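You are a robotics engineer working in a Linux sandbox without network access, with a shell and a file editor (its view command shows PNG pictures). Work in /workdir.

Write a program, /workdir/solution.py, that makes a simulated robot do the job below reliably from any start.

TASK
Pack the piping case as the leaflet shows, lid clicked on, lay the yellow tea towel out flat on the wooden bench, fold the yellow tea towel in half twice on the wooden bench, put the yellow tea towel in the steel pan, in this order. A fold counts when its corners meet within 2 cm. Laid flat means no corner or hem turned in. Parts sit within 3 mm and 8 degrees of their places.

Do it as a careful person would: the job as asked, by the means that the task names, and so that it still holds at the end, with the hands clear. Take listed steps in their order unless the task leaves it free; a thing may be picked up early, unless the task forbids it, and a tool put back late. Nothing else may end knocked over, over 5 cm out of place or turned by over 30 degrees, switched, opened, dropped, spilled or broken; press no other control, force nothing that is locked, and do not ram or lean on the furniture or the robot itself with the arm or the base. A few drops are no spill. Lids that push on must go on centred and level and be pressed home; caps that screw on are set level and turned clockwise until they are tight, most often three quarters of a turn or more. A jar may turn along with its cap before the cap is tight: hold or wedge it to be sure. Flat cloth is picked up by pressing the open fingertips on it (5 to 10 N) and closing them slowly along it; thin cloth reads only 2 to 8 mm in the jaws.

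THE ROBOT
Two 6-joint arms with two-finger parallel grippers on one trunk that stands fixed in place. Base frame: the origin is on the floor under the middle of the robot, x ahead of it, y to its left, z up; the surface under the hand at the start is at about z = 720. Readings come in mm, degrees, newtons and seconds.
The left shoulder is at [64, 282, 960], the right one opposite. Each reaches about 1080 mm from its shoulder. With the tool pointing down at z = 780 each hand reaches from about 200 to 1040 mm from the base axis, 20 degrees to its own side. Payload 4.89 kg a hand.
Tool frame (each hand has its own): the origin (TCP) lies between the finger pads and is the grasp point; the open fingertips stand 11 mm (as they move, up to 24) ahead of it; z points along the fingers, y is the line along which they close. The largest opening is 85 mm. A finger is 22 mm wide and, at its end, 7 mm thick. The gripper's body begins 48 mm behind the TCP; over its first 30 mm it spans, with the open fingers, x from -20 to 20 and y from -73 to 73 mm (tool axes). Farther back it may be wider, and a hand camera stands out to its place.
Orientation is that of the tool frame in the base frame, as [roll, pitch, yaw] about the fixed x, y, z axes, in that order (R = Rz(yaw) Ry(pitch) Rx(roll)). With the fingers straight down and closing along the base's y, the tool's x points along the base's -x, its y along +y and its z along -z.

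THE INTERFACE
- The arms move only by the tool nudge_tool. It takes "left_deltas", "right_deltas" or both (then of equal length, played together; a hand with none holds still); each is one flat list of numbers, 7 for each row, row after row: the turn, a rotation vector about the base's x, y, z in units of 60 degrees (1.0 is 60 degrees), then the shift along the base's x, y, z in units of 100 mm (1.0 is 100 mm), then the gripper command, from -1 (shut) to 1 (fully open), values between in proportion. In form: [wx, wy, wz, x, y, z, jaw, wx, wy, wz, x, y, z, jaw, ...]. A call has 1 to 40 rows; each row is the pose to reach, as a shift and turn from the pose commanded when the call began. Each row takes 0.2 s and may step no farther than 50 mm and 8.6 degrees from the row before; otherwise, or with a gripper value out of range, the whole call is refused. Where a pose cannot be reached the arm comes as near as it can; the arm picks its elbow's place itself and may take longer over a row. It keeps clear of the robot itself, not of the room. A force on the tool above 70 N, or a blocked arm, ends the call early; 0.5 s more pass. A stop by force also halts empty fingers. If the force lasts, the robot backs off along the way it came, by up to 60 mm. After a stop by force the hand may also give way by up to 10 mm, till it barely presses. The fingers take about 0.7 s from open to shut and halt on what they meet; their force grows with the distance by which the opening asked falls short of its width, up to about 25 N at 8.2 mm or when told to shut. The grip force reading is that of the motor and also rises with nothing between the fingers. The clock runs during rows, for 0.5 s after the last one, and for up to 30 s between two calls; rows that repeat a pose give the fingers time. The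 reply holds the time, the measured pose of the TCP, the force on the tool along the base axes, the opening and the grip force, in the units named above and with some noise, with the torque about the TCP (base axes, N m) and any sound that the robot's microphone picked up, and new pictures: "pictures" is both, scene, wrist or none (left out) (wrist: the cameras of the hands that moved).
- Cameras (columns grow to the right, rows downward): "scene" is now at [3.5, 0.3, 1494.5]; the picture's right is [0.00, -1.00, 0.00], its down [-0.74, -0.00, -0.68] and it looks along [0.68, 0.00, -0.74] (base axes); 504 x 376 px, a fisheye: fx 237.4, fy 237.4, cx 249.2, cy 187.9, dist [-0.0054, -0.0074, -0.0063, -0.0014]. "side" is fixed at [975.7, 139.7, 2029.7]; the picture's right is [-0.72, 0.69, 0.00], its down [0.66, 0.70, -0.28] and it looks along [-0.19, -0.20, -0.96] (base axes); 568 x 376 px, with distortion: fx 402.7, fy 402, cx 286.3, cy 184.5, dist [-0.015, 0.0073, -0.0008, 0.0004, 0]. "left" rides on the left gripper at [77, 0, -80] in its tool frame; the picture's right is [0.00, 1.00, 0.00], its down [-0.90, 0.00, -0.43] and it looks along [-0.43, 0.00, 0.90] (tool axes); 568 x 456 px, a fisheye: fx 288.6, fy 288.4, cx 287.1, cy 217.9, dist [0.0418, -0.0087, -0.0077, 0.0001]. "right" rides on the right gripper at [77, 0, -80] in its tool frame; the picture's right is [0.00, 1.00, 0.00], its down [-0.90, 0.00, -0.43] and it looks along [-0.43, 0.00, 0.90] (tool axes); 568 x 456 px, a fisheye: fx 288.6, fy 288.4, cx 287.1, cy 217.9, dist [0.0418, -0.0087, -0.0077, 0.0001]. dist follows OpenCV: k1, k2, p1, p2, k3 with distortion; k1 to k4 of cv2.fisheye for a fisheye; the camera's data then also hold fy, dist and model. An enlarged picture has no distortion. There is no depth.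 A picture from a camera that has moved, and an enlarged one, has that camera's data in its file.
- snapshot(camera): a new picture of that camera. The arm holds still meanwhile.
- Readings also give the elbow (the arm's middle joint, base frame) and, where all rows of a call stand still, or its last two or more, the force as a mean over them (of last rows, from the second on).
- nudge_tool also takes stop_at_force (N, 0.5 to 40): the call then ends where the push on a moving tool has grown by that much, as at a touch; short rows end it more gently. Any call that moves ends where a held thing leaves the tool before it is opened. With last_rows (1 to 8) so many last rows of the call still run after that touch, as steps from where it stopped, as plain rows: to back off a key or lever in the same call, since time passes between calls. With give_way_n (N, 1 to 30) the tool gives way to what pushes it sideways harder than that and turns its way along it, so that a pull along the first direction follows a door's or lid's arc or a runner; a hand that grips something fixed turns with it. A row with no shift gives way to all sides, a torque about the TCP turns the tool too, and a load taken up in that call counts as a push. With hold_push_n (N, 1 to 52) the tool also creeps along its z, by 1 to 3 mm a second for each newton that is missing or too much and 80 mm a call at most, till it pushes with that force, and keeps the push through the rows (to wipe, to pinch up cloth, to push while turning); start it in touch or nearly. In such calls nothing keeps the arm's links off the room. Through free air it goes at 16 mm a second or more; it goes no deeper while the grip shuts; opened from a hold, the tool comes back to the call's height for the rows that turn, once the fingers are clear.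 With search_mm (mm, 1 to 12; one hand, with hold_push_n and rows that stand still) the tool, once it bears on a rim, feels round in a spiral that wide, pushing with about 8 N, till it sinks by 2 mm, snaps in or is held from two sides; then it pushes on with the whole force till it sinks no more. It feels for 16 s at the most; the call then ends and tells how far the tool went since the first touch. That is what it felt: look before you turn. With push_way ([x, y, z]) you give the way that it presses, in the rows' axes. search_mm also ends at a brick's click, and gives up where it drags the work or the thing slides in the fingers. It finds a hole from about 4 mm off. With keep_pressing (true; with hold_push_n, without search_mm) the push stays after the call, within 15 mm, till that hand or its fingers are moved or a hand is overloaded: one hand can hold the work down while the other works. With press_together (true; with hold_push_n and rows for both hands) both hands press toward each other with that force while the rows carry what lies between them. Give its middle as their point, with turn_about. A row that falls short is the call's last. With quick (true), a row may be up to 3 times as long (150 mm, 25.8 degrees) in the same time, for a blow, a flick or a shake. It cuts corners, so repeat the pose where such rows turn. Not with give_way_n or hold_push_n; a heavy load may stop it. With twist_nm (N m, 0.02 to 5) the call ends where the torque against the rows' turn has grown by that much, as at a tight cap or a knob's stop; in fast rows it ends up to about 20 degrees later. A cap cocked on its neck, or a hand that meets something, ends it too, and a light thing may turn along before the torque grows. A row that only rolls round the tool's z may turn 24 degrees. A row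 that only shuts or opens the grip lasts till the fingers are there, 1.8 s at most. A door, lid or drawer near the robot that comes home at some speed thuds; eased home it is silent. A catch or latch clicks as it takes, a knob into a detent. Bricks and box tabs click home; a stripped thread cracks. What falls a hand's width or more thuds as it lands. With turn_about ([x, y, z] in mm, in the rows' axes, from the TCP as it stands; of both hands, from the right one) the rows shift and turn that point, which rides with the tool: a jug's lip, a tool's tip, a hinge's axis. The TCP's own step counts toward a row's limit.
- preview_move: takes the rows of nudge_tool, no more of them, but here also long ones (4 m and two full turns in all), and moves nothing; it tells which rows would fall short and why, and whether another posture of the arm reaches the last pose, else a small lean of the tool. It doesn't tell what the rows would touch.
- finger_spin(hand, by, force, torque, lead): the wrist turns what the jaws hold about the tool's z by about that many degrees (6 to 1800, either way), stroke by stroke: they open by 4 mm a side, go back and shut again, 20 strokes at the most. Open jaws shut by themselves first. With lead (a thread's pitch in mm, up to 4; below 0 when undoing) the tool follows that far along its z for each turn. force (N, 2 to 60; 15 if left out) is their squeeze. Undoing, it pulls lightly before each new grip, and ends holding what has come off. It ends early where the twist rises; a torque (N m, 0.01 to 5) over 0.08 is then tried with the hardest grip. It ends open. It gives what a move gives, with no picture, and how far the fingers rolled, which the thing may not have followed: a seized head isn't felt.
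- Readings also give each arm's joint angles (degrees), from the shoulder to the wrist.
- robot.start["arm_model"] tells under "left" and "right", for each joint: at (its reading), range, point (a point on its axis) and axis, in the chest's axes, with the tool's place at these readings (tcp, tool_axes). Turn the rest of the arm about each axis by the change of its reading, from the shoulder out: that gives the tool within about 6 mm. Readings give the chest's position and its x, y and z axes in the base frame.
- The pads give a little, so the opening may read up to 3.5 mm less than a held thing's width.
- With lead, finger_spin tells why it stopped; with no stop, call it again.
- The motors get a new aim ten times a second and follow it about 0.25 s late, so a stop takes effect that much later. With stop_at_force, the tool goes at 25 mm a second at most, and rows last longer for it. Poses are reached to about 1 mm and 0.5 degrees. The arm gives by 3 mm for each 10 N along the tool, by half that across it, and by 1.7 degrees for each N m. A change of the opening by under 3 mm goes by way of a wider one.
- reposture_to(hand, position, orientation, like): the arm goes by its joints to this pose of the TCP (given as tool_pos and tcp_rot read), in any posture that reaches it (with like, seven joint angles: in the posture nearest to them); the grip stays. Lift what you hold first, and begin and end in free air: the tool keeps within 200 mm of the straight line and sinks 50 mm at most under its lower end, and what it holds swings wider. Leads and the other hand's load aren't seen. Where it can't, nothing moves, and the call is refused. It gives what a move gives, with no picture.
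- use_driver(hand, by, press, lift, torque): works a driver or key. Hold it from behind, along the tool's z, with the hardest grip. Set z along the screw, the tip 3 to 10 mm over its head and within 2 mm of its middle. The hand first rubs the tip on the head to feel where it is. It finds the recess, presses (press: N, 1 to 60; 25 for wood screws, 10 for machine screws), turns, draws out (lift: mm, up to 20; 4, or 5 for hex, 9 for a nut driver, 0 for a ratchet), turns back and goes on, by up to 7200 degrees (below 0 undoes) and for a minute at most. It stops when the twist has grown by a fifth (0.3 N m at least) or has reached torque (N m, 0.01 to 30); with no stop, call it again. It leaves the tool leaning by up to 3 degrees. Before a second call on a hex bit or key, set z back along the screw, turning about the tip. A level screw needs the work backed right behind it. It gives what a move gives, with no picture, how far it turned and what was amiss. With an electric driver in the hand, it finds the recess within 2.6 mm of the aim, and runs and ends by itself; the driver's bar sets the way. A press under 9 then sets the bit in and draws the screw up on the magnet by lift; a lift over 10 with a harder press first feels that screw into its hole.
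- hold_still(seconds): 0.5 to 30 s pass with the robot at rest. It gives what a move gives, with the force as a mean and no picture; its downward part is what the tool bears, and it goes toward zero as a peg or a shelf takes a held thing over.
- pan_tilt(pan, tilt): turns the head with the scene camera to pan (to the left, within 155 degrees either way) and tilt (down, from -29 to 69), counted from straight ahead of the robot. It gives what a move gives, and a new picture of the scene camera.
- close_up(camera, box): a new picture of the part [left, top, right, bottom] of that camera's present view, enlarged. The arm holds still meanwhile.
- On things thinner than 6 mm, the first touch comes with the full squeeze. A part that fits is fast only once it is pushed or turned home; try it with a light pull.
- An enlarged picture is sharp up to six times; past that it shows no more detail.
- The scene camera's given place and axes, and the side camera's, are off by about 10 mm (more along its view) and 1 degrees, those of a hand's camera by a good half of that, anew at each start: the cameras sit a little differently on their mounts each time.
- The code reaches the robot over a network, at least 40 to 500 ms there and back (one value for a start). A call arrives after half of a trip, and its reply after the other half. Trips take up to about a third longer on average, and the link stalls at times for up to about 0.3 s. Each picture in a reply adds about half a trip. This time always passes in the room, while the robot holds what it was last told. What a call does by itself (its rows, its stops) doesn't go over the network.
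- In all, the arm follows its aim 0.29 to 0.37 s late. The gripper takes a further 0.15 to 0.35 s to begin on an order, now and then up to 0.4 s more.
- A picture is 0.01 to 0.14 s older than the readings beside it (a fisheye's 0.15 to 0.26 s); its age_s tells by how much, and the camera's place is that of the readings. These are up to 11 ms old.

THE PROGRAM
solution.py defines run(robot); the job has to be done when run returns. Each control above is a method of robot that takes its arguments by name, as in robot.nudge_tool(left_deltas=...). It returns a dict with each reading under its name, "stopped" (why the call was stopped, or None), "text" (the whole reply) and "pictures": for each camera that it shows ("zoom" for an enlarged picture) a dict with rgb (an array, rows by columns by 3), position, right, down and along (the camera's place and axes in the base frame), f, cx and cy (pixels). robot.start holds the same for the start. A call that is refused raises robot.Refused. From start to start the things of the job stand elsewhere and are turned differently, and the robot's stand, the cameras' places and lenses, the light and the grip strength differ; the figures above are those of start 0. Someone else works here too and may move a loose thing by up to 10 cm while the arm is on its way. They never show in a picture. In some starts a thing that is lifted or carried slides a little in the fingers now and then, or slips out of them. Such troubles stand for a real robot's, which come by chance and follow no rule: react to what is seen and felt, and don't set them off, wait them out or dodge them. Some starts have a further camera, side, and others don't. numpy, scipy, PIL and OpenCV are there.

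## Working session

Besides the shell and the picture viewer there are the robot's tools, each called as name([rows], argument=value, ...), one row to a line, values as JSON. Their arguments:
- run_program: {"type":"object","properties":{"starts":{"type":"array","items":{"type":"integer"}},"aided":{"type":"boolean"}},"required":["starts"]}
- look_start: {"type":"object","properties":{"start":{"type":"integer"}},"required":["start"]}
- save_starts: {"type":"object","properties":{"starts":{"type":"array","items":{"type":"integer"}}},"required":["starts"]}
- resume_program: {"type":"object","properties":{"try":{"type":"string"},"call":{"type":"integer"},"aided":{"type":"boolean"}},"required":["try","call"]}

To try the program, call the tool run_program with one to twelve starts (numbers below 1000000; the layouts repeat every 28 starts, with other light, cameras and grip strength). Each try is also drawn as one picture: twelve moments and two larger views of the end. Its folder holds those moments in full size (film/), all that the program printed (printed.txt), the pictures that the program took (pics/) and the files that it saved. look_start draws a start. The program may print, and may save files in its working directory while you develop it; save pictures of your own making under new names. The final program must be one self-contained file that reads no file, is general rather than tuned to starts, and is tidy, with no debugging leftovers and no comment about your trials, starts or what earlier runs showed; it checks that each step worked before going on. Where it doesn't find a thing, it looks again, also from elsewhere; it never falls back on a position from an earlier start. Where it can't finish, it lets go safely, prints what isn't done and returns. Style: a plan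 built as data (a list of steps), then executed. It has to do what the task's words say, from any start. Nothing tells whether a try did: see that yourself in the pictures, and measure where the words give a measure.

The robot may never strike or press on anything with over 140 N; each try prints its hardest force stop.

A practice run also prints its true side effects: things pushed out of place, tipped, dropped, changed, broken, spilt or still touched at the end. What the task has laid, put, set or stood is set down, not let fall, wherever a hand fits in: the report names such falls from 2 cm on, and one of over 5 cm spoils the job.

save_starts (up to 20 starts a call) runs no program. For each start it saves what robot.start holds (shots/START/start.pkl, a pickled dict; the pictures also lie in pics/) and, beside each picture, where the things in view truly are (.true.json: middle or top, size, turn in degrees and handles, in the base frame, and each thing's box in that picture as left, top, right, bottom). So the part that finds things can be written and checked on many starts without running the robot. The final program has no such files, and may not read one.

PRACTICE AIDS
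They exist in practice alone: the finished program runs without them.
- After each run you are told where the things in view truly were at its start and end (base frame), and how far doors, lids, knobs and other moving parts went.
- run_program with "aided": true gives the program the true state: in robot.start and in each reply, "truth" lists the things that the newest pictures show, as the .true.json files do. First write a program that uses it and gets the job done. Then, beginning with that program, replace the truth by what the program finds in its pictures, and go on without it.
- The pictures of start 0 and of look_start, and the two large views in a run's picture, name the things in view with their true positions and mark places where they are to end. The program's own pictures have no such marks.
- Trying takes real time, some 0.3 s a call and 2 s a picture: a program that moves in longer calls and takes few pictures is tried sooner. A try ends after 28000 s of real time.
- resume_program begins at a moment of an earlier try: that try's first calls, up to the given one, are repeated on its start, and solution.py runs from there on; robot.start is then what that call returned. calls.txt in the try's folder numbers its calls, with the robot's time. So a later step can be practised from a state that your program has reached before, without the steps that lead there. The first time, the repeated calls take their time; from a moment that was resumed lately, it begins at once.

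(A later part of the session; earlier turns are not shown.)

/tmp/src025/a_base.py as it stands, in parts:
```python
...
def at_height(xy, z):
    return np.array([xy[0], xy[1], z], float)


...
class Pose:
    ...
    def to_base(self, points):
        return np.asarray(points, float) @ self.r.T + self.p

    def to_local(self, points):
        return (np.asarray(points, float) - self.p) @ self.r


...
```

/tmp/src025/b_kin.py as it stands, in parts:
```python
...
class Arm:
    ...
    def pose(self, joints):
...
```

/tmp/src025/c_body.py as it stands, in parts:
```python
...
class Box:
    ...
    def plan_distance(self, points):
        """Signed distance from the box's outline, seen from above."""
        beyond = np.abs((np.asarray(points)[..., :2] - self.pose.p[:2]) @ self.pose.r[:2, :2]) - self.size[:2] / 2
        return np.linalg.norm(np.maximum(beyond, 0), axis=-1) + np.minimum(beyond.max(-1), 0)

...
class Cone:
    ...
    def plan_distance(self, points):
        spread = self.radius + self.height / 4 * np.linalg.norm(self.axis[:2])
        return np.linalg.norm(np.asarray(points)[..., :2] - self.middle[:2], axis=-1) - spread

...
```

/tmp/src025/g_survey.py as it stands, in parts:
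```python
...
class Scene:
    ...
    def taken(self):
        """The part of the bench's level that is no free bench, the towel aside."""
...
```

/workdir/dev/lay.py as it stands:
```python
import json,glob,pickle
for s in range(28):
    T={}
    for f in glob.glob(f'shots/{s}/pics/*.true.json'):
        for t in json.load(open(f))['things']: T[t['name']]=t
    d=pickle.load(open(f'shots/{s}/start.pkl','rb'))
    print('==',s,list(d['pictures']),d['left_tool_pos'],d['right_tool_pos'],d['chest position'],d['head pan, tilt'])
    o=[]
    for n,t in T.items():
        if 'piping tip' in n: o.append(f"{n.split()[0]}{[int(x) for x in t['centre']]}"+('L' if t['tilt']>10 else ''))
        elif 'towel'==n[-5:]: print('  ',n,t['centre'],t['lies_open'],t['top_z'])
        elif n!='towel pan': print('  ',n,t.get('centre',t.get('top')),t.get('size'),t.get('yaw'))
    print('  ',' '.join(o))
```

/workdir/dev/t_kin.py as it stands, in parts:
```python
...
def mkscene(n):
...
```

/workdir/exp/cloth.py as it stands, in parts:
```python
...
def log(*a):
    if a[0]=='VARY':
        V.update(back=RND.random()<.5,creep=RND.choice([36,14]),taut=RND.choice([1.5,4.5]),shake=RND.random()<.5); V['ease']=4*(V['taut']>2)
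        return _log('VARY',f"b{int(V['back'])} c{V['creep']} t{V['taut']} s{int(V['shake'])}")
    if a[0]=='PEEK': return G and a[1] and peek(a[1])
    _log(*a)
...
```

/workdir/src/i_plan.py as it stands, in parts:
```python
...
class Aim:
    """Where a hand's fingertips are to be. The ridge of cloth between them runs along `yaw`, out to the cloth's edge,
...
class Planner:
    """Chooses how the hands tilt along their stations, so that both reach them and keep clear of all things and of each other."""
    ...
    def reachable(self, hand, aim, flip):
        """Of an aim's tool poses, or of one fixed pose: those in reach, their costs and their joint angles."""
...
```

```bash
cd /workdir; cat > dev/folds.py <<'E'
"""python dev/folds.py RUN : signed corner offsets after the folds (along = toward the hinge), top to bottom"""
import sys,re,glob,numpy as np
np.set_printoptions(suppress=True,linewidth=200)
for f in sorted(glob.glob(f'/workdir/runs/{sys.argv[1]}_start*/log.txt')):
    L=open(f).read().split('\n'); stage=''; s=f.split('start')[1].split('/')[0]; pin=[]; vary=''
    for i,l in enumerate(L):
        if l.startswith('====='): stage=l; pin=[]
        if l.startswith('VARY'): vary=l[5:]
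        if l.startswith('SCHEME'): sch=l
        if l.startswith('  PINCH'): pin.append(l.split()[1][0]+l.split()[3])
        m=re.match(r'#(\d+)',l)
        if m: n=m[1]
        if l.startswith('TRUTH laid'): tips=np.array(eval(L[i+1].split('tips')[1]),float); C0=np.array(eval(re.search(r'corners (\[\[.*?\]\])',l)[1]),float)
        if l.startswith('TRUTH watch'): C=np.array(eval(re.search(r'corners (\[\[.*?\]\])',l)[1]),float)
        if l.startswith('FOLD?'):
            a=tips[0]-tips[1]; a[2]=0; a/=np.linalg.norm(a); x=np.array([a[1],-a[0],0]); x*=np.sign(x@(tips.mean(0)-C.mean(0)))
            e=re.search(r'\} (\[.*?\]) (\S+) (edge)?',sch); tl=re.search(r'\{(.l.*)',sch.split(e[0])[1])
            head=f"{s} #{n} {e[2]:>4}{'E' if e[3] else ' '} {' '.join(pin)} {vary} "+re.sub(r'[ .]+',' ',l.split(']')[0][5:])+']'
            if 'again' in stage:
                o=np.argsort(-C[:,2]); y=a*np.sign(a@(tips.mean(0)-C.mean(0)))
                print('F2',head,'ord',''.join(map(str,o)),'along',np.round((C[o]-C[o[-1]])@x).astype(int),'in',np.round((C[o]-C[o[-1]])@y).astype(int),'gap',round(max(np.linalg.norm(p-q) for p in C for q in C)),'held',np.round((C0[o]-C0[o[-1]])@x).astype(int))
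            else:
                out=[]
                for p,q in((0,1),(3,2)):
                    t,b=(p,q) if C[p,2]>C[q,2] else (q,p); out.append((round((C[t]-C[b])@x),round((C[t]-C[b])@a)))
                print('F1',head,out)
E
python dev/folds.py 026
```

```text
F1 112 #336 -180  r2.2 l2.4 b1 c36 t4.5 s1  [209 213 317 319 ] [(23, -19), (-8, 0)]
F2 112 #368    0E r2.8 r4.3 l3.9 b0 c36 t1.5 s1  [163 168 207 217 ] ord 2310 along [-8 -1 -7  0] in [16  5 26  0] gap 30 held [-8 -1 -8  0]
F1 113 #299  -90  r2.3 l2.3 b1 c36 t1.5 s0  [210 212 321 324 ] [(-5, 0), (-1, 4)]
F2 113 #320    0E r2.4 l3.4 b1 c36 t1.5 s0  [157 179 209 215 ] ord 0123 along [ -3 -12 -17   0] in [1 6 4 0] gap 17 held [ -2 -12 -16   0]
F1 115 #313  180  r2.2 l2.3 b0 c36 t4.5 s1  [208 210 314 320 ] [(-3, -2), (-2, -2)]
F2 115 #334    0E r6.1 l4.4 b1 c14 t1.5 s0  [165 165 206 212 ] ord 3210 along [ 3 -6 -7  0] in [3 6 3 0] gap 18 held [ 4 -5 -7  0]
F1 118 #395   90  l2.4 r2.4 b0 c14 t1.5 s1  [209 213 319 322 ] [(-6, 2), (-2, 3)]
F2 118 #416    0E r3.1 l2.4 b1 c14 t1.5 s0  [164 167 204 217 ] ord 3210 along [10 -6 -5  0] in [-3 -3  7  0] gap 21 held [10 -6 -5  0]
F1 122 #271 -180  r2.2 l2.6 b1 c14 t1.5 s0  [212 213 318 319 ] [(-3, -2), (-5, 1)]
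F2 122 #293    0E l3.7 r4.6 b0 c14 t4.5 s0  [162 167 210 213 ] ord 0123 along [-1 -6 -5  0] in [1 3 2 0] gap 8 held [-1 -6 -5  0]
F1 124 #382 -180  l2.5 r2.5 b1 c36 t1.5 s1  [207 209 318 321 ] [(-3, 0), (4, 2)]
F2 124 #417    0E r2.1 r3.3 l4.5 b0 c14 t4.5 s0  [165 169 208 216 ] ord 0123 along [15 -4  2  0] in [-15   7  -8   0] gap 29 held [14 -4  3  0]
F1 125 #245 -180  r2.4 l2.3 b0 c36 t4.5 s0  [212 212 316 323 ] [(-2, -3), (2, -2)]
F1 125 #403 -180  r2.5 l2.3 b0 c14 t4.5 s0  [204 213 320 321 ] [(-8, -3), (-5, -7)]
F2 125 #435    0E l2.3 l3.4 r4.2 b0 c14 t1.5 s0  [160 166 207 213 ] ord 0123 along [ 2 -2  1  0] in [1 7 2 0] gap 8 held [ 3 -1  1  0]
```

```bash
cd /workdir; cat dev/corn.py dev/watch.py; python dev/sum.py 026 117 118 121 | cut -c1-330
```

```text
"""python dev/corn.py RUN:n,n ... : magnified corners in watch pictures"""
import sys
def log(*a): pass
exec(open('/workdir/dev/lib.py').read())
ims=[]; labs=[]
for arg in sys.argv[1:]:
    run,ns=arg.split(':'); rig=mkrig(run); S=list(shots(run))
    for n in map(int,ns.split(',')):
        D=[d for d in S if n-6<=d['n']<=n and d['tag']=='watch']; V_=[mkview(rig,d) for d in D]; t=D[-1]['truth']['yellow tea towel']; C=np.array(t['own_corners'])
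        for k,q in enumerate(C):
            v=([v for v in V_ if v.sees(q+circle(12)).all()] or V_)[-1]
            sh=Sheet(Pose(at_height(q,722),np.array([[0,-1,0],[-1,0,0],[0,0,-1.]])),(90,90),0.48)
            im,seen=v.flatten(sh); g=im.astype(np.float32); y=g[...,1]; hp=y-cv2.GaussianBlur(y,(0,0),20); im=np.clip(g*0.85+1.0*hp[...,None],0,255).astype(np.uint8)
            cv2.circle(im,tuple(int(x) for x in sh.to_pixels(v.cast(q,722))),2,(255,0,0),-1)
            ims.append(im); labs.append(f"{run[9:]}:{n} c{k} z{q[2]:.0f}/{t['top_z']:.0f}")
show(ims[:64],8,labs[:64])
"""python dev/watch.py RUN:n,n,n ... : top-down views of the watch pictures at (or just before) these calls, with true corners"""
import sys
def log(*a): pass
exec(open('/workdir/dev/lib.py').read())
ims=[]; labs=[]
for arg in sys.argv[1:]:
    run,ns=arg.split(':'); rig=mkrig(run); S=list(shots(run))
    for n in map(int,ns.split(',')):
        d=[d for d in S if d['n']<=n][-1]; v=mkview(rig,d); t=d['truth'].get('yellow tea towel')
        c=np.mean(t['own_corners'],0) if t else v.on_level(v.centre,722)
        sh=Sheet(Pose(at_height(c,722),np.array([[0,-1,0],[-1,0,0],[0,0,-1.]])),(520,520),1.7)
        im,seen=v.flatten(sh); g=im.astype(np.float32); y=g[...,1]; hp=y-cv2.GaussianBlur(y,(0,0),9); im=np.clip(g*0.85+2.0*cv2.GaussianBlur(hp,(0,0),0.8)[...,None],0,255).astype(np.uint8)
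        for k,q in enumerate(t['own_corners'] if t else []):
            p=tuple(int(x) for x in sh.to_pixels(v.cast(np.array(q),722))); cv2.circle(im,p,2,(255,0,0),-1); cv2.putText(im,str(k),(p[0]+3,p[1]-3),0,0.45,(0,0,255),1)
        ims.append(im); labs.append(f"{run[9:]} {d['n']} {t['lies_open'] if t else ''}")
show(ims[:25],5,labs[:25])
#### 117
== lay the towel out flat
#161 t337 o0.24 z792 [101 208 129 27 81 224] | S33 r [ 109 -184 ] -90  130 0 p0.0 p1.3
#186 t401 o0.38 z859 [275 320 174 178 364 184] | S42 l [54 -0 ] 0 edge 120 441 p3.2
!, 1006.6] F[-0.4, -0.2, 0.0] w0.0 g16.2 stopped in row 9 (right hand): the held thing left the tool;
TROUBLE Dropped('stopped in row 9 (right hand): the held thing left the tool; the commanded pose is now the me
 | S10  [142 64 ] -90  20 0
#209 t464 o0.19 z783 [240 64 284 86 267 80] | S51 r [101 32 ] -90  130 0 p4.5 p10.1 p3.7
#241 t546 o0.24 z884 [310 194 216 103 399 96] | S41 l [46 40 ] 0 edge 45 441 p4.0 p4.2 p3.7 sp388 #283[360 245 275 261]
 | S65  [118 -48 ] 90  130 0
#292 t669 o0.28 z875 [191 289 151 251 427 53] | S47 r [ 45 -128 ] 0 edge 45 441 p2.8 sp423 #306[349 399 148 258]
#312 t719 o0.46 z787 [341 391 146 243 460 213] N(220,4.0) | S168 r [ 174 -208 ] 90  7 252 b1c14t1.5s1 p2.3 sp209 #326[342 311 119 257]
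#341 t778 o0.64 z745 [346 378 120 258 488 287] | S274 rl [325 0 ] -180  7 366 b1c36t1.5s1 p2.3 p2.2 sp356 #365[366 385 235 267]
#380 t867 o0.88 z740 [350 408 243 294 472 454] F[15 53 1 28 ] w14 r13 | S73 rl [14 8 ] 0 edge 7 366 b0c14t4.5s0 p2.9 p2.8 sp383 #400[378 416 237 237]
#415 t949 o0.9 z739 [406 391 288 255 483 481] F[ 4 17 6 47 ] w11 r-3 | S88 rl [341 0 ] -180  7 366 b1c14t4.5s0 p2.5 p2.5 sp376 #437[417 404 232 231]
#452 t1031 o0.89 z740 [402 397 228 306 477 481] F[-3 54 5 30 ] w20 r18 | S253 lr [22 24 ] 0 edge 7 267 b0c14t1.5s1 p2.6 p2.4 sp252 #473[325 342 290 279]
TIMEUP
#### 118
== lay the towel out flat
#107 t212 o0.34 z793 [124 308 141 118 206 258] | S19 r [126 96 ] -90  130 0 p3.1
#117 t243 o0.35 z862 [227 294 134 243 415 100] | S44 l [54 -8 ] 0 edge 120 441 p3.1 sp412 #134[319 386 190 292]
 | S36  [110 56 ] 90  130 0
#143 t306 o0.27 z887 [293 232 208 135 419 117] | S44 r [54 -8 ] 0 edge 120 441 p2.9 sp378 #155[335 390 177 258]
 | S19  [126 96 ] -90  130 0
#164 t358 o0.39 z875 [276 339 183 237 486 152] | S44 l [54 -8 ] 0 edge 120 441 p2.9 sp473 #176[398 384 291 267]
#182 t395 o0.31 z865 [326 355 176 234 499 154] N | S19  [126 96 ] -90  130 0
#187 t416 o0.34 z877 [313 326 181 219 495 135] | S44 l [54 -8 ] 0 edge 120 441 p2.9 sp467 #201[401 386 293 265]
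#207 t454 o0.33 z867 [330 360 176 235 500 159] N(200,7.9) | S165 l [438 -0 ] -180  7 252 b1c36t1.5s1 p2.4 sp212 #219[348 318 240 269]
#234 t509 o0.83 z752 [412 380 309 258 507 465] F[30 20 16 56 ] w25 r37 | S41 rl [ 22 -16 ] 0 edge 7 267 b0c36t1.5s1 p2.5 p2.5 sp279 #254[338 354 314 297]
#269 t590 o0.97 z739 [381 414 312 313 496 515] F[-10 2 44 -3 ] w10 r18 | S101 rl [454 24 ] -180  7 267 b0c14t1.5s1 p2.6 p2.2 sp281 #287[340 355 312 316]
#306 t669 o0.96 z737 [413 402 316 298 514 506] F[22 1 18 7 ] w12 r13 | S157 rl [22 0 ] 0 edge 7 366 b0c36t1.5s0 p2.3 p2.2 sp380 #324[418 404 239 239]
#339 t747 o0.93 z740 [414 410 241 313 478 511] F[ 5 54 -2 2 ] w17 r18 | S83 rl [334 0 ] -180  7 366 b1c36t1.5s0 p2.5 p2.4 sp381 #357[412 418 243 244]
#374 t833 o1.0 z726 [416 416 318 317 526 521] F[ 1 -1 2 4 ] w5 r9
== fold the towel in half | S6 lr [198 -32 ] 90  6 273 p2.4 p2.4
#395 t893 o0.5 z732 [7 8 317 318 320 315] FOLD? [209 213 319 322 ]
== fold the towel in half again | S58 rl [54 32 ] 0 edge 9 157 p3.1 p2.4
#416 t960 o0.26 z742 [9 17 15 10 8 21] FOLD? [164 167 204 217 ]
== put the towel in the pan | S9 r [ 455 -387 ] 163  12 0 p3.8
FAILED Missed('the fingers do not get hold of the towel')
== lay the towel out flat
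#429 t987 o0.27 z759 [5 40 29 58 53 33] | S4 r [134 88 ] -90  130 0 p1.2
!8, 1171.2] F[0.0, -0.1, 0.7] w0.0 g14.2 stopped in row 23 (right hand): the held thing left the tool
TROUBLE Dropped('stopped in row 23 (right hand): the held thing left the tool; the commanded pose is now the m
TIMEUP
#### 121
== lay the towel out flat
#111 t253 o0.29 z787 [110 294 154 110 192 250] | S15 l [182 -64 ] 30  130 0 p2.0
#121 t287 o0.42 z860 [248 326 253 205 103 484] | S84 r [230 64 ] -60  45 441 p0.5 p1.8 sp475 #142[406 395 282 281]
#148 t344 o0.53 z775 [388 354 255 249 158 481] N(262,23.0) (347,1.4) | S176 r [ 301 -160 ] 90  7 351 b1c14t4.5s1 p2.4 sp374 #162[262 387 255 259]
!0.2, 761.9] F[0.0, 1.2, 0.5] w2.4 g23.4 stopped in row 17 (left hand): the held thing left the tool;
TROUBLE Dropped('stopped in row 17 (left hand): the held thing left the tool; the commanded pose is now the me
#173 t419 o0.55 z758 [331 351 225 291 126 474] | S15 l [182 -64 ] 30  130 0 p2.4
#183 t454 o0.34 z886 [353 281 155 186 171 456] | S87 r [230 64 ] -60  45 441 p0.0 p2.4 sp441 #201[391 365 193 268]
#207 t514 o0.39 z803 [333 325 126 164 210 421] N(140,10.7) (320,3.8) | S123 r [453 -16 ] 172  7 252 b1c14t4.5s1 p2.9 sp338 #219[236 404 215 229]
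#233 t598 o0.45 z755 [273 391 200 266 215 462] | S15 l [182 -64 ] 30  130 0 p2.5
#245 t639 o0.27 z878 [255 288 128 91 213 318] | S94 r [230 64 ] -60  45 441 p8.3 p2.4 sp395 #266[376 315 160 295]
 | S50  [ 413 -112 ] -60  130 0
#275 t723 o0.42 z862 [300 267 182 221 98 467]
TROUBLE Unreachable('the hands have no way to take the towel') | S24  [134 -32 ] 0  20 0
#282 t757 o0.33 z789 [264 136 120 194 74 265] | S15 l [182 -64 ] 30  130 0 p13.5 p2.9
#302 t815 o0.39 z888 [308 237 152 220 114 418] | S85 r [230 64 ] -60  45 441 p5.1 p1.6 sp453 #323[349 348 281 273]
#329 t876 o0.44 z801 [327 322 205 234 134 442] N(236,9.3) (307,6.2) | S139 r [454 -32 ] 165  7 252 b1c14t4.5s0 p2.5 sp308 #341[339 157 234 281]
#353 t954 o0.41 z758 [330 200 271 265 124 434] | S15 l [182 -64 ] 30  130 0 p7.8 p2.6
TIMEUP
```

```bash
cd /workdir; cat dev/t_kin.py dev/kinall.sh; cat src/b_kin.py; for n in 22 26; do python dev/t_kin.py $n -v 2>&1 | cut -c1-260 | tail -12; done
```

```text
"""offline kinematic test of the towel pipeline with ideal cloth: python dev/t_kin.py N..."""
import sys
VERB='-v' in sys.argv
OUT=[]
V=dict(back=int('-B' in sys.argv),creep=36,taut=1.5,ease=0,shake=0,lean1=50,lean2=50)
def log(*a):
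    OUT.append(' '.join(map(str,a)))
    if VERB: print(*a)
exec(open('/workdir/dev/lib.py').read())
np.set_printoptions(suppress=True,linewidth=200,precision=1)
class KinRobot:
    def __init__(s,n):
        s.start=start(n); s.r=dict(s.start); s.time=0; s.rig=None; s.mingap=999; s.minclear=999; s.layers=0
    def nudge_tool(s,pictures=None,**kw):
        rig=s.rig; r=dict(s.r); tr={}
        for h in HANDS:
            if h+'_deltas' not in kw: continue
            D=np.reshape(kw[h+'_deltas'],(-1,7)); P=rig.pose(h)
            st=np.diff(np.vstack([np.zeros(7),D]),axis=0)
            assert np.linalg.norm(st[:,3:6],axis=1).max()<=.5001 and max(np.linalg.norm(turn_between(rotation(a*60),rotation(b*60))) for a,b in zip(np.vstack([np.zeros(3),D[:-1,:3]]),D[:,:3]))<=8.6,('step',st)
            tr[h]=[Pose(P.p+d[3:6]*100,rotation(d[:3]*60)@P.r) for d in D]
            if 'stop_at_force' in kw:
                if len([k for k in kw if 'deltas' in k])==2: pass
                else: tr[h]=[q for q in tr[h] if q.advanced(finger_reach(rig.opening[h])).p[2]-11*abs(q.r[2,0])>720] or [P]
        if len(tr)==2 and 'stop_at_force' in kw:
            ok=[k for k in range(len(tr['left'])) if dist(tr['left'][k].advanced(24).p,tr['right'][k].advanced(24).p)<=s.span] or [0]
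            tr={h:tr[h][:ok[-1]+1] for h in tr}
        for h in tr:
            J,f,_=rig.arms[h].solve(*stacked(tr[h])); a=rig.arms[h]
            if not ((J>=a.low-[3,3,9,4,8,3])&(J<=a.high+[3,3,9,4,8,3])).all(): log('!! unreachable row',h,np.round(J[~f][0]))
            c=rig.clearance(h,tr[h],ignore=('bench','towel')).min(); s.minclear=min(s.minclear,c)
            Q=tr[h][-1]; w=(np.reshape(kw[h+'_deltas'],(-1,7))[-1,6]+1)*42.5
            r[h+'_tool_pos']=Q.p.tolist(); r[h+'_tcp_rot']=Rotation.from_matrix(Q.r).as_euler('xyz',degrees=True).tolist(); r[h+'_gripper_width']=max(w,{0:2.4,1:4.,2:9.}[s.layers]); r[h+'_finger_force']=25.
        s.mingap=min(s.mingap,rig.arm_gap(tr).min()); s.time+=.2*len(next(iter(tr.values())))+.8
        r['stopped']=None; r['text']=''; s.r=r; return r
def mkscene(n):
    rb=KinRobot(n); rig=Rig(rb); rb.rig=rig; sc=Scene(rig); T=truth(n); B=T['wooden bench']; yaw=B['yaw']-90; yaw=wrap(yaw,180) if abs(wrap(yaw,180))<44 else 45
    sc.bench=Box.standing(B['top'],yaw,BENCH,719); F=level_frame(at_height(B['top'],720)-heading(yaw)*347.5,yaw)
    t=T['piping case']; sc.things['case']=Box.standing(t['centre'],t['yaw'],CASE,720); sc.set_lid(level_frame(at_height(t['centre'],783),t['yaw']))
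    t=T['towel pan']; b=Box.standing(t['top'],t['yaw'],PAN,720); sc.things['pan']=Tray(b.pose,b.size)
    sc.things['board']=Box.standing(F.to_base([314,335,0]),yaw,BOARD,720)
    foot=level_frame(F.to_base([448,70,0]),yaw); face=foot.r@turn([0,1,0],27); sl=265/math.cos(math.radians(27))
    sc.things['leaflet']=Box(Pose(foot.p+face@[10,0,sl/2],face),np.array([20.,480,sl])); sc.things["leaflet's back"]=Box.standing(foot.to_base([158,0,0]),yaw,(70,480,265),720)
    for nm,sd in (('fl',1),('fr',-1)): sc.things[nm]=Box.standing(sc.bench.pose.to_base([0,sd*1005,0]),yaw,(855,800,50),720)
    for h in HANDS:
        Q=rig.resting_pose(h); rb.r[h+'_tool_pos']=Q.p.tolist(); rb.r[h+'_tcp_rot']=Rotation.from_matrix(Q.r).as_euler('xyz',degrees=True).tolist()
    rig.reading=rb.r
    return rb,rig,sc,T
def mkcloth(sc,polys):
    sh=sc.area(2.0); sh.frame.p[2]=722; m=np.zeros(sh.shape,np.uint8)
    for P in polys: cv2.fillPoly(m,[np.int32(sh.to_pixels(np.array(P))*16)],1,shift=4)
    sc.things['towel']=Cloth(sh,m>0,np.ones(sh.shape,bool),[]); return sc.things['towel']
Cloth.roughness=lambda *a:1.0
Cloth.edge_on_top=lambda s,c:0.006*((c.point[1]>s.middle[1])==('-L' in sys.argv))
def trial(n):
    rb,rig,sc,T=mkscene(n); H=ClothHands(rig,sc); sp=Spreader(H); fo=Folder(H); state={}
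    t=T['yellow tea towel']; c=at_height(t['centre'],722); A=at_height(t['own_corners'][3],722); fr=level_frame(A,bearing(c-A))
    state['polys']=[c+circle(95),fr.to_base([(0,0,0),(90,90,0),(90,-90,0)])]; mkcloth(sc,state['polys'])
    rig.look=lambda cam:'view'; sc.find_towel=lambda v:mkcloth(sc,state['polys']); sc.find_pan=lambda v:True
    H.displacement=lambda *a:np.zeros(3)
    ost=H.stretch
    def stretch(l): rb.span=448 if l>460 else (375 if H.span>300 else 275); ost(l)
    H.stretch=stretch; olay=H.lay
    def lay(s,speed):
        olay(s,speed); F=s.lay.frame; d=s.hang.drop
        rect=lambda a,b,w:F.to_base([(a,-w/2,0),(b,-w/2,0),(b,w/2,0),(a,w/2,0)])
        if d>450: P=[F.to_base([(0,0,0),(70,70,0),(350,90,0),(350,-90,0),(70,-70,0)])]
        elif d>340: P=[rect(0,418 if s.lay.height<10 else 300,318)]
        elif d==261: P=[rect(0,318 if s.lay.height<10 else 230,418)]
        elif d==232: P=[F.to_base([(0,69*k,0),(225,240*k,0),(225,-230*k,0)]) for k in (1,-1)]
        elif len(s.hang.holds)==2: P=[rect(0,d+15,318 if d>180 else 210)]
        else: P=[sc.things['pan'].pose.to_base([(-75,-100,0),(75,-100,0),(75,100,0),(-75,100,0)])]
        state['polys']=P
    H.lay=lay; t0=time.time(); res='OK'
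    try:
        for f in (sp.lay_flat,fo.fold_once,fo.fold_twice,fo.put_in_pan): log('==',f.__name__); rb.layers={'fold_twice':1,'put_in_pan':2}.get(f.__name__,0); f()
    except Failed as e: res=repr(e)+' in '+f.__name__
    except Exception:
        import traceback; res=traceback.format_exc()[-500:]
    return f'{n} {res} cpu{time.time()-t0:.0f} move{rb.time:.0f} gap{rb.mingap:.0f} clear{rb.minclear:.0f} costs {[l.split()[1] for l in OUT if l.startswith("SCHEME")]} {[l for l in OUT if l.startswith(("TROUBLE","!!"))][:2]}'
for n in [int(a) for a in sys.argv[1:] if a.isdigit()]:
    OUT.clear(); print(trial(n),flush=True); open(f'/tmp/kin{n}.txt','w').write('\n'.join(OUT))
#!/bin/bash
# usage: [OPT=-L] kinall.sh N...
export OMP_NUM_THREADS=1 OPENBLAS_NUM_THREADS=1
cd /workdir; printf '%s\n' "$@" | xargs -P2 -n1 python dev/t_kin.py $OPT 2>&1 | tr -d "'," | cut -c1-260 | sort -n
# ---------------------------------------------------------------- the arms' kinematics

class Arm:
    """Closed-form kinematics of one arm, elbow up and wrist outward as it starts."""

    UPPER, FORE, OFFSET, WRIST, TOOL = 425.0, 392.0, 134.0, 100.0, 242.0
    JOINT_MARGIN = np.array([3.0, 3.0, 12.0, 4.0, 3.0, 3.0])
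    WRIST_BEND = (18.0, 158.0)

    def __init__(self, hand, start):
        model = start["arm_model"][hand]
        self.mirror = np.array([1.0, 1.0 if hand == "left" else -1.0, 1.0])
        self.base = np.array(start["chest position"]) + model["point"][0]
        ranges = np.delete(np.array(model["range"]), 2, axis=0)
        self.low = ranges[:, 0] + self.JOINT_MARGIN
        self.high = ranges[:, 1] - self.JOINT_MARGIN
        self.low[4], self.high[4] = self.WRIST_BEND

    def solve(self, p, r):
        """For n poses: joint angles (n, 6), whether each is within reach, and the joints' places (n, 6, 3)."""
        x, z = r[:, :, 0] * self.mirror, r[:, :, 2] * self.mirror
        wrist = (p - self.base) * self.mirror - self.TOOL * z
        span = np.maximum(np.hypot(wrist[:, 0], wrist[:, 1]), 1.0)
        swing = np.arctan2(wrist[:, 1], wrist[:, 0]) + np.arcsin(np.minimum(self.OFFSET / span, 1.0))
        out = np.stack([np.cos(swing), np.sin(swing), 0 * swing], 1)
        side = np.cross(UP, out)
        link = np.cross(z, side)
        link /= np.maximum(np.linalg.norm(link, axis=1, keepdims=True), 1e-9)
        knuckle = wrist - self.WRIST * link + self.OFFSET * side
        ahead, above = np.sum(knuckle * out, 1), knuckle[:, 2]
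        cosine = (ahead ** 2 + above ** 2 - self.UPPER ** 2 - self.FORE ** 2) / (2 * self.UPPER * self.FORE)
        bend = np.arccos(np.clip(cosine, -1, 1))
        rise = np.arctan2(ahead, above) - np.arctan2(self.FORE * np.sin(bend), self.UPPER + self.FORE * np.cos(bend))
        pitch = np.degrees(rise + bend - np.arctan2(np.sum(link * out, 1), link[:, 2])) + 90
        roll = np.arctan2(np.sum(np.cross(link, x) * z, 1), -np.sum(link * x, 1))
        joints = np.stack([-np.degrees(swing), np.degrees(rise), np.degrees(bend), wrap(pitch - 104) + 104,
                           np.degrees(np.arccos(np.clip(-np.sum(z * side, 1), -1, 1))), np.degrees(roll)], 1)
        fits = np.all((joints >= self.low) & (joints <= self.high), 1) & (span > self.OFFSET + 60)
        elbow = self.UPPER * (np.sin(rise)[:, None] * out + np.cos(rise)[:, None] * UP)
        inward = -self.OFFSET * side
        places = np.stack([inward, elbow + inward, elbow, knuckle, knuckle + inward, wrist], 1)
        return joints, fits, places * self.mirror + self.base

    def joints(self, pose):
        return self.solve(pose.p[None], pose.r[None])[0][0]

    def pose(self, joints):
        swing, rise, bend, pitch, lean, roll = joints
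        out = heading(-swing)
        side = np.cross(UP, out)
        upper, fore, link = (turn(side, a) @ UP for a in (rise, rise + bend, rise + bend + 90 - pitch))
        z = turn(link, lean) @ -side
        x = turn(-z, roll) @ -link
        p = self.UPPER * upper + self.FORE * fore - self.OFFSET * side + self.WRIST * link + self.TOOL * z
        x, z = x * self.mirror, z * self.mirror
        return Pose(p * self.mirror + self.base, np.column_stack([x, np.cross(z, x), z]))

    def fits(self, poses):
        """Which of these poses are within reach."""
        return self.solve(*stacked(poses))[1]

    def follows(self, poses):
        """Whether the arm can follow these closely spaced poses without a jump of any joint."""
        joints, fits, _ = self.solve(*stacked(poses))
        return bool(fits[1:].all() and np.abs(np.diff(joints, axis=0, prepend=joints[:1])).max() < 45)

    def swing(self, start, goal):
        """The poses passed when all joints turn evenly from start to goal."""
        first, last = self.joints(start), self.joints(goal)
        count = int(np.abs(last - first).max() / 3) + 2
        return [self.pose(first + (last - first) * s) for s in np.linspace(0, 1, count + 1)[1:-1]] + [goal]
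HEMS [([662, -546], 37, 0.3)]
CORNERS [([662, -546], 37, 0.3)]
VARY
  plan 12 8 7 [] 0
TROUBLE Unreachable('no corner of the towel is within reach')
FLAT? [170. 196. 195. 169.] needs [248. 123. 223. 150.] blunt 29 wavy 29 area 0.247 room 54 1.0
HEMS [([662, -546], 37, 0.3)]
CORNERS [([662, -546], 37, 0.3)]
VARY
  plan 12 8 7 [] 0
TROUBLE Unreachable('no corner of the towel is within reach')
22 Failed('the towel does not lie flat') in lay_flat cpu10 move16 gap328 clear64 costs [] ["TROUBLE Unreachable('no corner of the towel is within reach')", "TROUBLE Unreachable('no corner of the towel is within reach')"]
SCHEME 81 {'right': ([443, -561, 721], -180)} [326.  96.] -90  130.0 0 {'r': [0, 0, 0, 0, 0, 0, 0, 0, 0, 0, 0, 0, 0, 0]}
  PINCH right 0 2.4 25.0 0
PEEK 
ENDS [([-2, -1], 0.3)]
VARY
  plan 204 48 44 [] 0
TROUBLE Unreachable('the hands have no way to take the towel')
VARY
  plan 138 138 8 [4, 6, 10] 1
SCHEME 4 {} [222. -80.] 90  20.0 0 {'r': [0, 0, 0, 0, 0, 0, 0, 0, 0, 0, 0, 0, 0, 0, 0, 0, 0]}
PEEK 
26 Failed('the towel does not lie flat') in lay_flat cpu44 move620 gap213 clear24 costs ['78', '0', '81', '4', '78', '0', '81', '4', '78', '0', '81', '4', '78', '0', '81', '4', '78', '0', '81', '4', '78', '0', '81', '4'] ["TROUBLE Unreachable('the hands have n
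```

```bash
cd /workdir; cat > /tmp/reach.py <<'E'
import sys
sys.argv=['x']
exec(open('/workdir/dev/t_kin.py').read())
for n in (22,26):
    rb,rig,sc,T=mkscene(n); pl=Planner(rig); tk=sc.taken()
    print(n,rig.arms['left'].base,sc.bench.pose.to_base([-347,0,0]),'case',sc.bench.pose.to_local(sc.things['case'].pose.p)[:2]+[347,0],sc.things['case'].yaw,'pan',sc.bench.pose.to_local(sc.things['pan'].pose.p)[:2]+[347,0],sc.things['pan'].yaw)
    vs=range(400,-300,-40); print('    '+''.join(f'{v:5d}' for v in vs))
    for z in (725,1000):
      for u in range(440,-81,-65):
        row=''
        for v in vs:
            p=at_height(sc.bench.pose.to_base([u-347.5,v,0]),z); best=99
            for yaw in (-90,-45,0):
                P,R,c,j=pl.reachable('left',Aim(p,yaw),0)
                if len(P): best=min(best,np.degrees(np.arccos(-R[:,2,2])).min())
            row+=f"{best:4.0f}"+('#' if tk.plan_distance(p)<0 else ' ') if best<99 else '   -'+('#' if tk.plan_distance(p)<0 else ' ')
        print(f'{u:4d}',row)
      print()
E
python /tmp/reach.py; python dev/lay.py 2>/dev/null | cut -c1-200 | sed -n '1,2p;22,29p'
```

```text
22 [ 59.9 419.9 960. ] [ 274.  -590.   719.5] case [114. 335.] -89.99999999999999 pan [ 175. -332.] -78.0
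      400  360  320  280  240  200  160  120   80   40    0  -40  -80 -120 -160 -200 -240 -280
 440    0   12   12   24   24   36   48    -    -    -    -    -    -    -    -    -    -    - 
 375    0#   0#   0#  12#  12#  24   36   48    -    -    -    -    -    -    -    -    -    - 
 310    0#   0#   0#   0#  12#  12   24   36   48    -    -    -    -    -    -    -    -    - 
 245    0#   0#   0#   0#   0#  12   12   24   36   48    -    -    -    -    -    -    -#   -#
 180    0    0    0    0    0    0   12   24   24   36    -    -    -    -    -    -    -#   -#
 115    0#   0#   0#   0#   0#   0    0   12   24   36   48    -    -    -    -    -    -#   -#
  50    0    0    0    0    0    0    0   12   12   24   36   60    -    -    -    -    -    -#
 -15    0#   0#   0#   0#   0#   0#   0#   0#  12#  24#  36#  48#   -#   -#   -#   -#   -#   -#
 -80    0#   0#   0#   0#   0#   0#   0#   0#  12#  24#  24#  48#   -#   -#   -#   -#   -#   -#

 440   12   12   24   24   36   48   60    -    -    -    -    -    -    -    -    -    -    - 
 375    0#  12#  12#  24#  24#  36   48   48    -    -    -    -    -    -    -    -    -    - 
 310    0#   0#  12#  12#  24#  24   36   36   48    -    -    -    -    -    -    -    -    - 
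 245    0#   0#   0#  12#  12#  24   24   36   48   60    -    -    -    -    -    -    -#   -#
 180    0    0    0    0   12   12   24   24   36   48   60    -    -    -    -    -    -#   -#
 115    0#   0#   0#   0#   0#  12   12   24   36   36   48    -    -    -    -    -    -#   -#
  50    0    0    0    0    0    0   12   24   24   36   48   60    -    -    -    -    -    -#
 -15    0#   0#   0#   0#   0#   0#  12#  12#  24#  36#  36#  48#   -#   -#   -#   -#   -#   -#
 -80    0#   0#   0#   0#   0#   0#   0#  12#  24#  24#  36#  48#   -#   -#   -#   -#   -#   -#

26 [ 60.  419.9 960. ] [ 274.  -490.   719.5] case [109. 452.] 91.0 pan [ 201. -328.] -93.0
      400  360  320  280  240  200  160  120   80   40    0  -40  -80 -120 -160 -200 -240 -280
 440    0    0    0    0   12   12   24   36   48    -    -    -    -    -    -    -    -    - 
 375    0#   0#   0#   0#   0#  12   12   24   24   36    -    -    -    -    -    -    -    - 
 310    0#   0#   0#   0#   0#   0    0   12   24   24   36    -    -    -    -    -    -#   -#
 245    0#   0#   0#   0#   0#   0    0    0   12   24   24   48    -    -    -    -    -#   -#
 180    0    0    0    0    0    0    0    0    0   12   24   36   48    -    -    -    -#   -#
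 115    0#   0#   0    0    0    0    0    0    0   12   12   24   36   60    -    -    -#   -#
  50    0    0    0    0    0    0    0    0    0    0   12   24   36   48    -    -    -    - 
 -15    0#   0#   0#   0#   0#   0#   0#   0#   0#   0#  12#  12#  24#  36#   -#   -#   -#   -#
 -80    0#   0#   0#   0#   0#   0#   0#   0#   0#   0#   0#  12#  24#  36#  60#   -#   -#   -#

 440    0    0   12   12   24   24   36   36   48   60    -    -    -    -    -    -    -    - 
 375    0#   0#   0#  12#  12#  12   24   36   36   48   60    -    -    -    -    -    -    - 
 310    0#   0#   0#   0#   0#  12   12   24   24   36   48   60    -    -    -    -    -#   -#
 245    0#   0#   0#   0#   0#   0   12   12   24   36   36   48   60    -    -    -    -#   -#
 180    0    0    0    0    0    0    0   12   12   24   36   36   48    -    -    -    -#   -#
 115    0#   0#   0    0    0    0    0    0   12   24   24   36   48   60    -    -    -#   -#
  50    0    0    0    0    0    0    0    0   12   12   24   36   36   48    -    -    -    - 
 -15    0#   0#   0#   0#   0#   0#   0#   0#   0#  12#  24#  24#  36#  48#  60#   -#   -#   -#
 -80    0#   0#   0#   0#   0#   0#   0#   0#   0#  12#  12#  24#  36#  48#  60#   -#   -#   -#

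== 0 ['scene', 'right', 'left', 'side'] [595.2, 301.5, 1060.8] [526.7, -191.9, 987.4] [-0.1, 0.0, 960.1] [0.2, 47.5]
   piping case [588.0, 245.0, 736.0] [200.0, 112.0, 32.0] -90.0
   red[678, 120, 741] orange[669, 28, 749] yellow[745, -5, 749] green[653, -152, 741] teal[533, 101, 741] blue[807, -208, 741] purple[723, -89, 749] pink[744, 111, 730]L brown[650, -267, 741]
== 3 ['scene', 'right', 'left', 'side'] [589.2, 301.1, 1055.1] [662.9, -162.5, 979.0] [-0.0, 0.1, 959.9] [13.2, 59.9]
   piping case [624.0, 390.0, 736.0] [200.0, 112.0, 32.0] 94.0
   case lid [898.0, 295.0, 769.0] [194.0, 106.0, 83.0] -90.0
   yellow tea towel [777.0, -94.0, 740.0] 0.26 783.0
   wooden bench [871.0, -40.0, 720.0] [1180.0, 675.0] 90.0
   steel pan [688.0, -322.0, 740.0] [215.0, 275.0, 40.0] -85.0
   black pastry board [838.0, 295.0, 724.0] [220.0, 240.0, 8.0] -90.0
```

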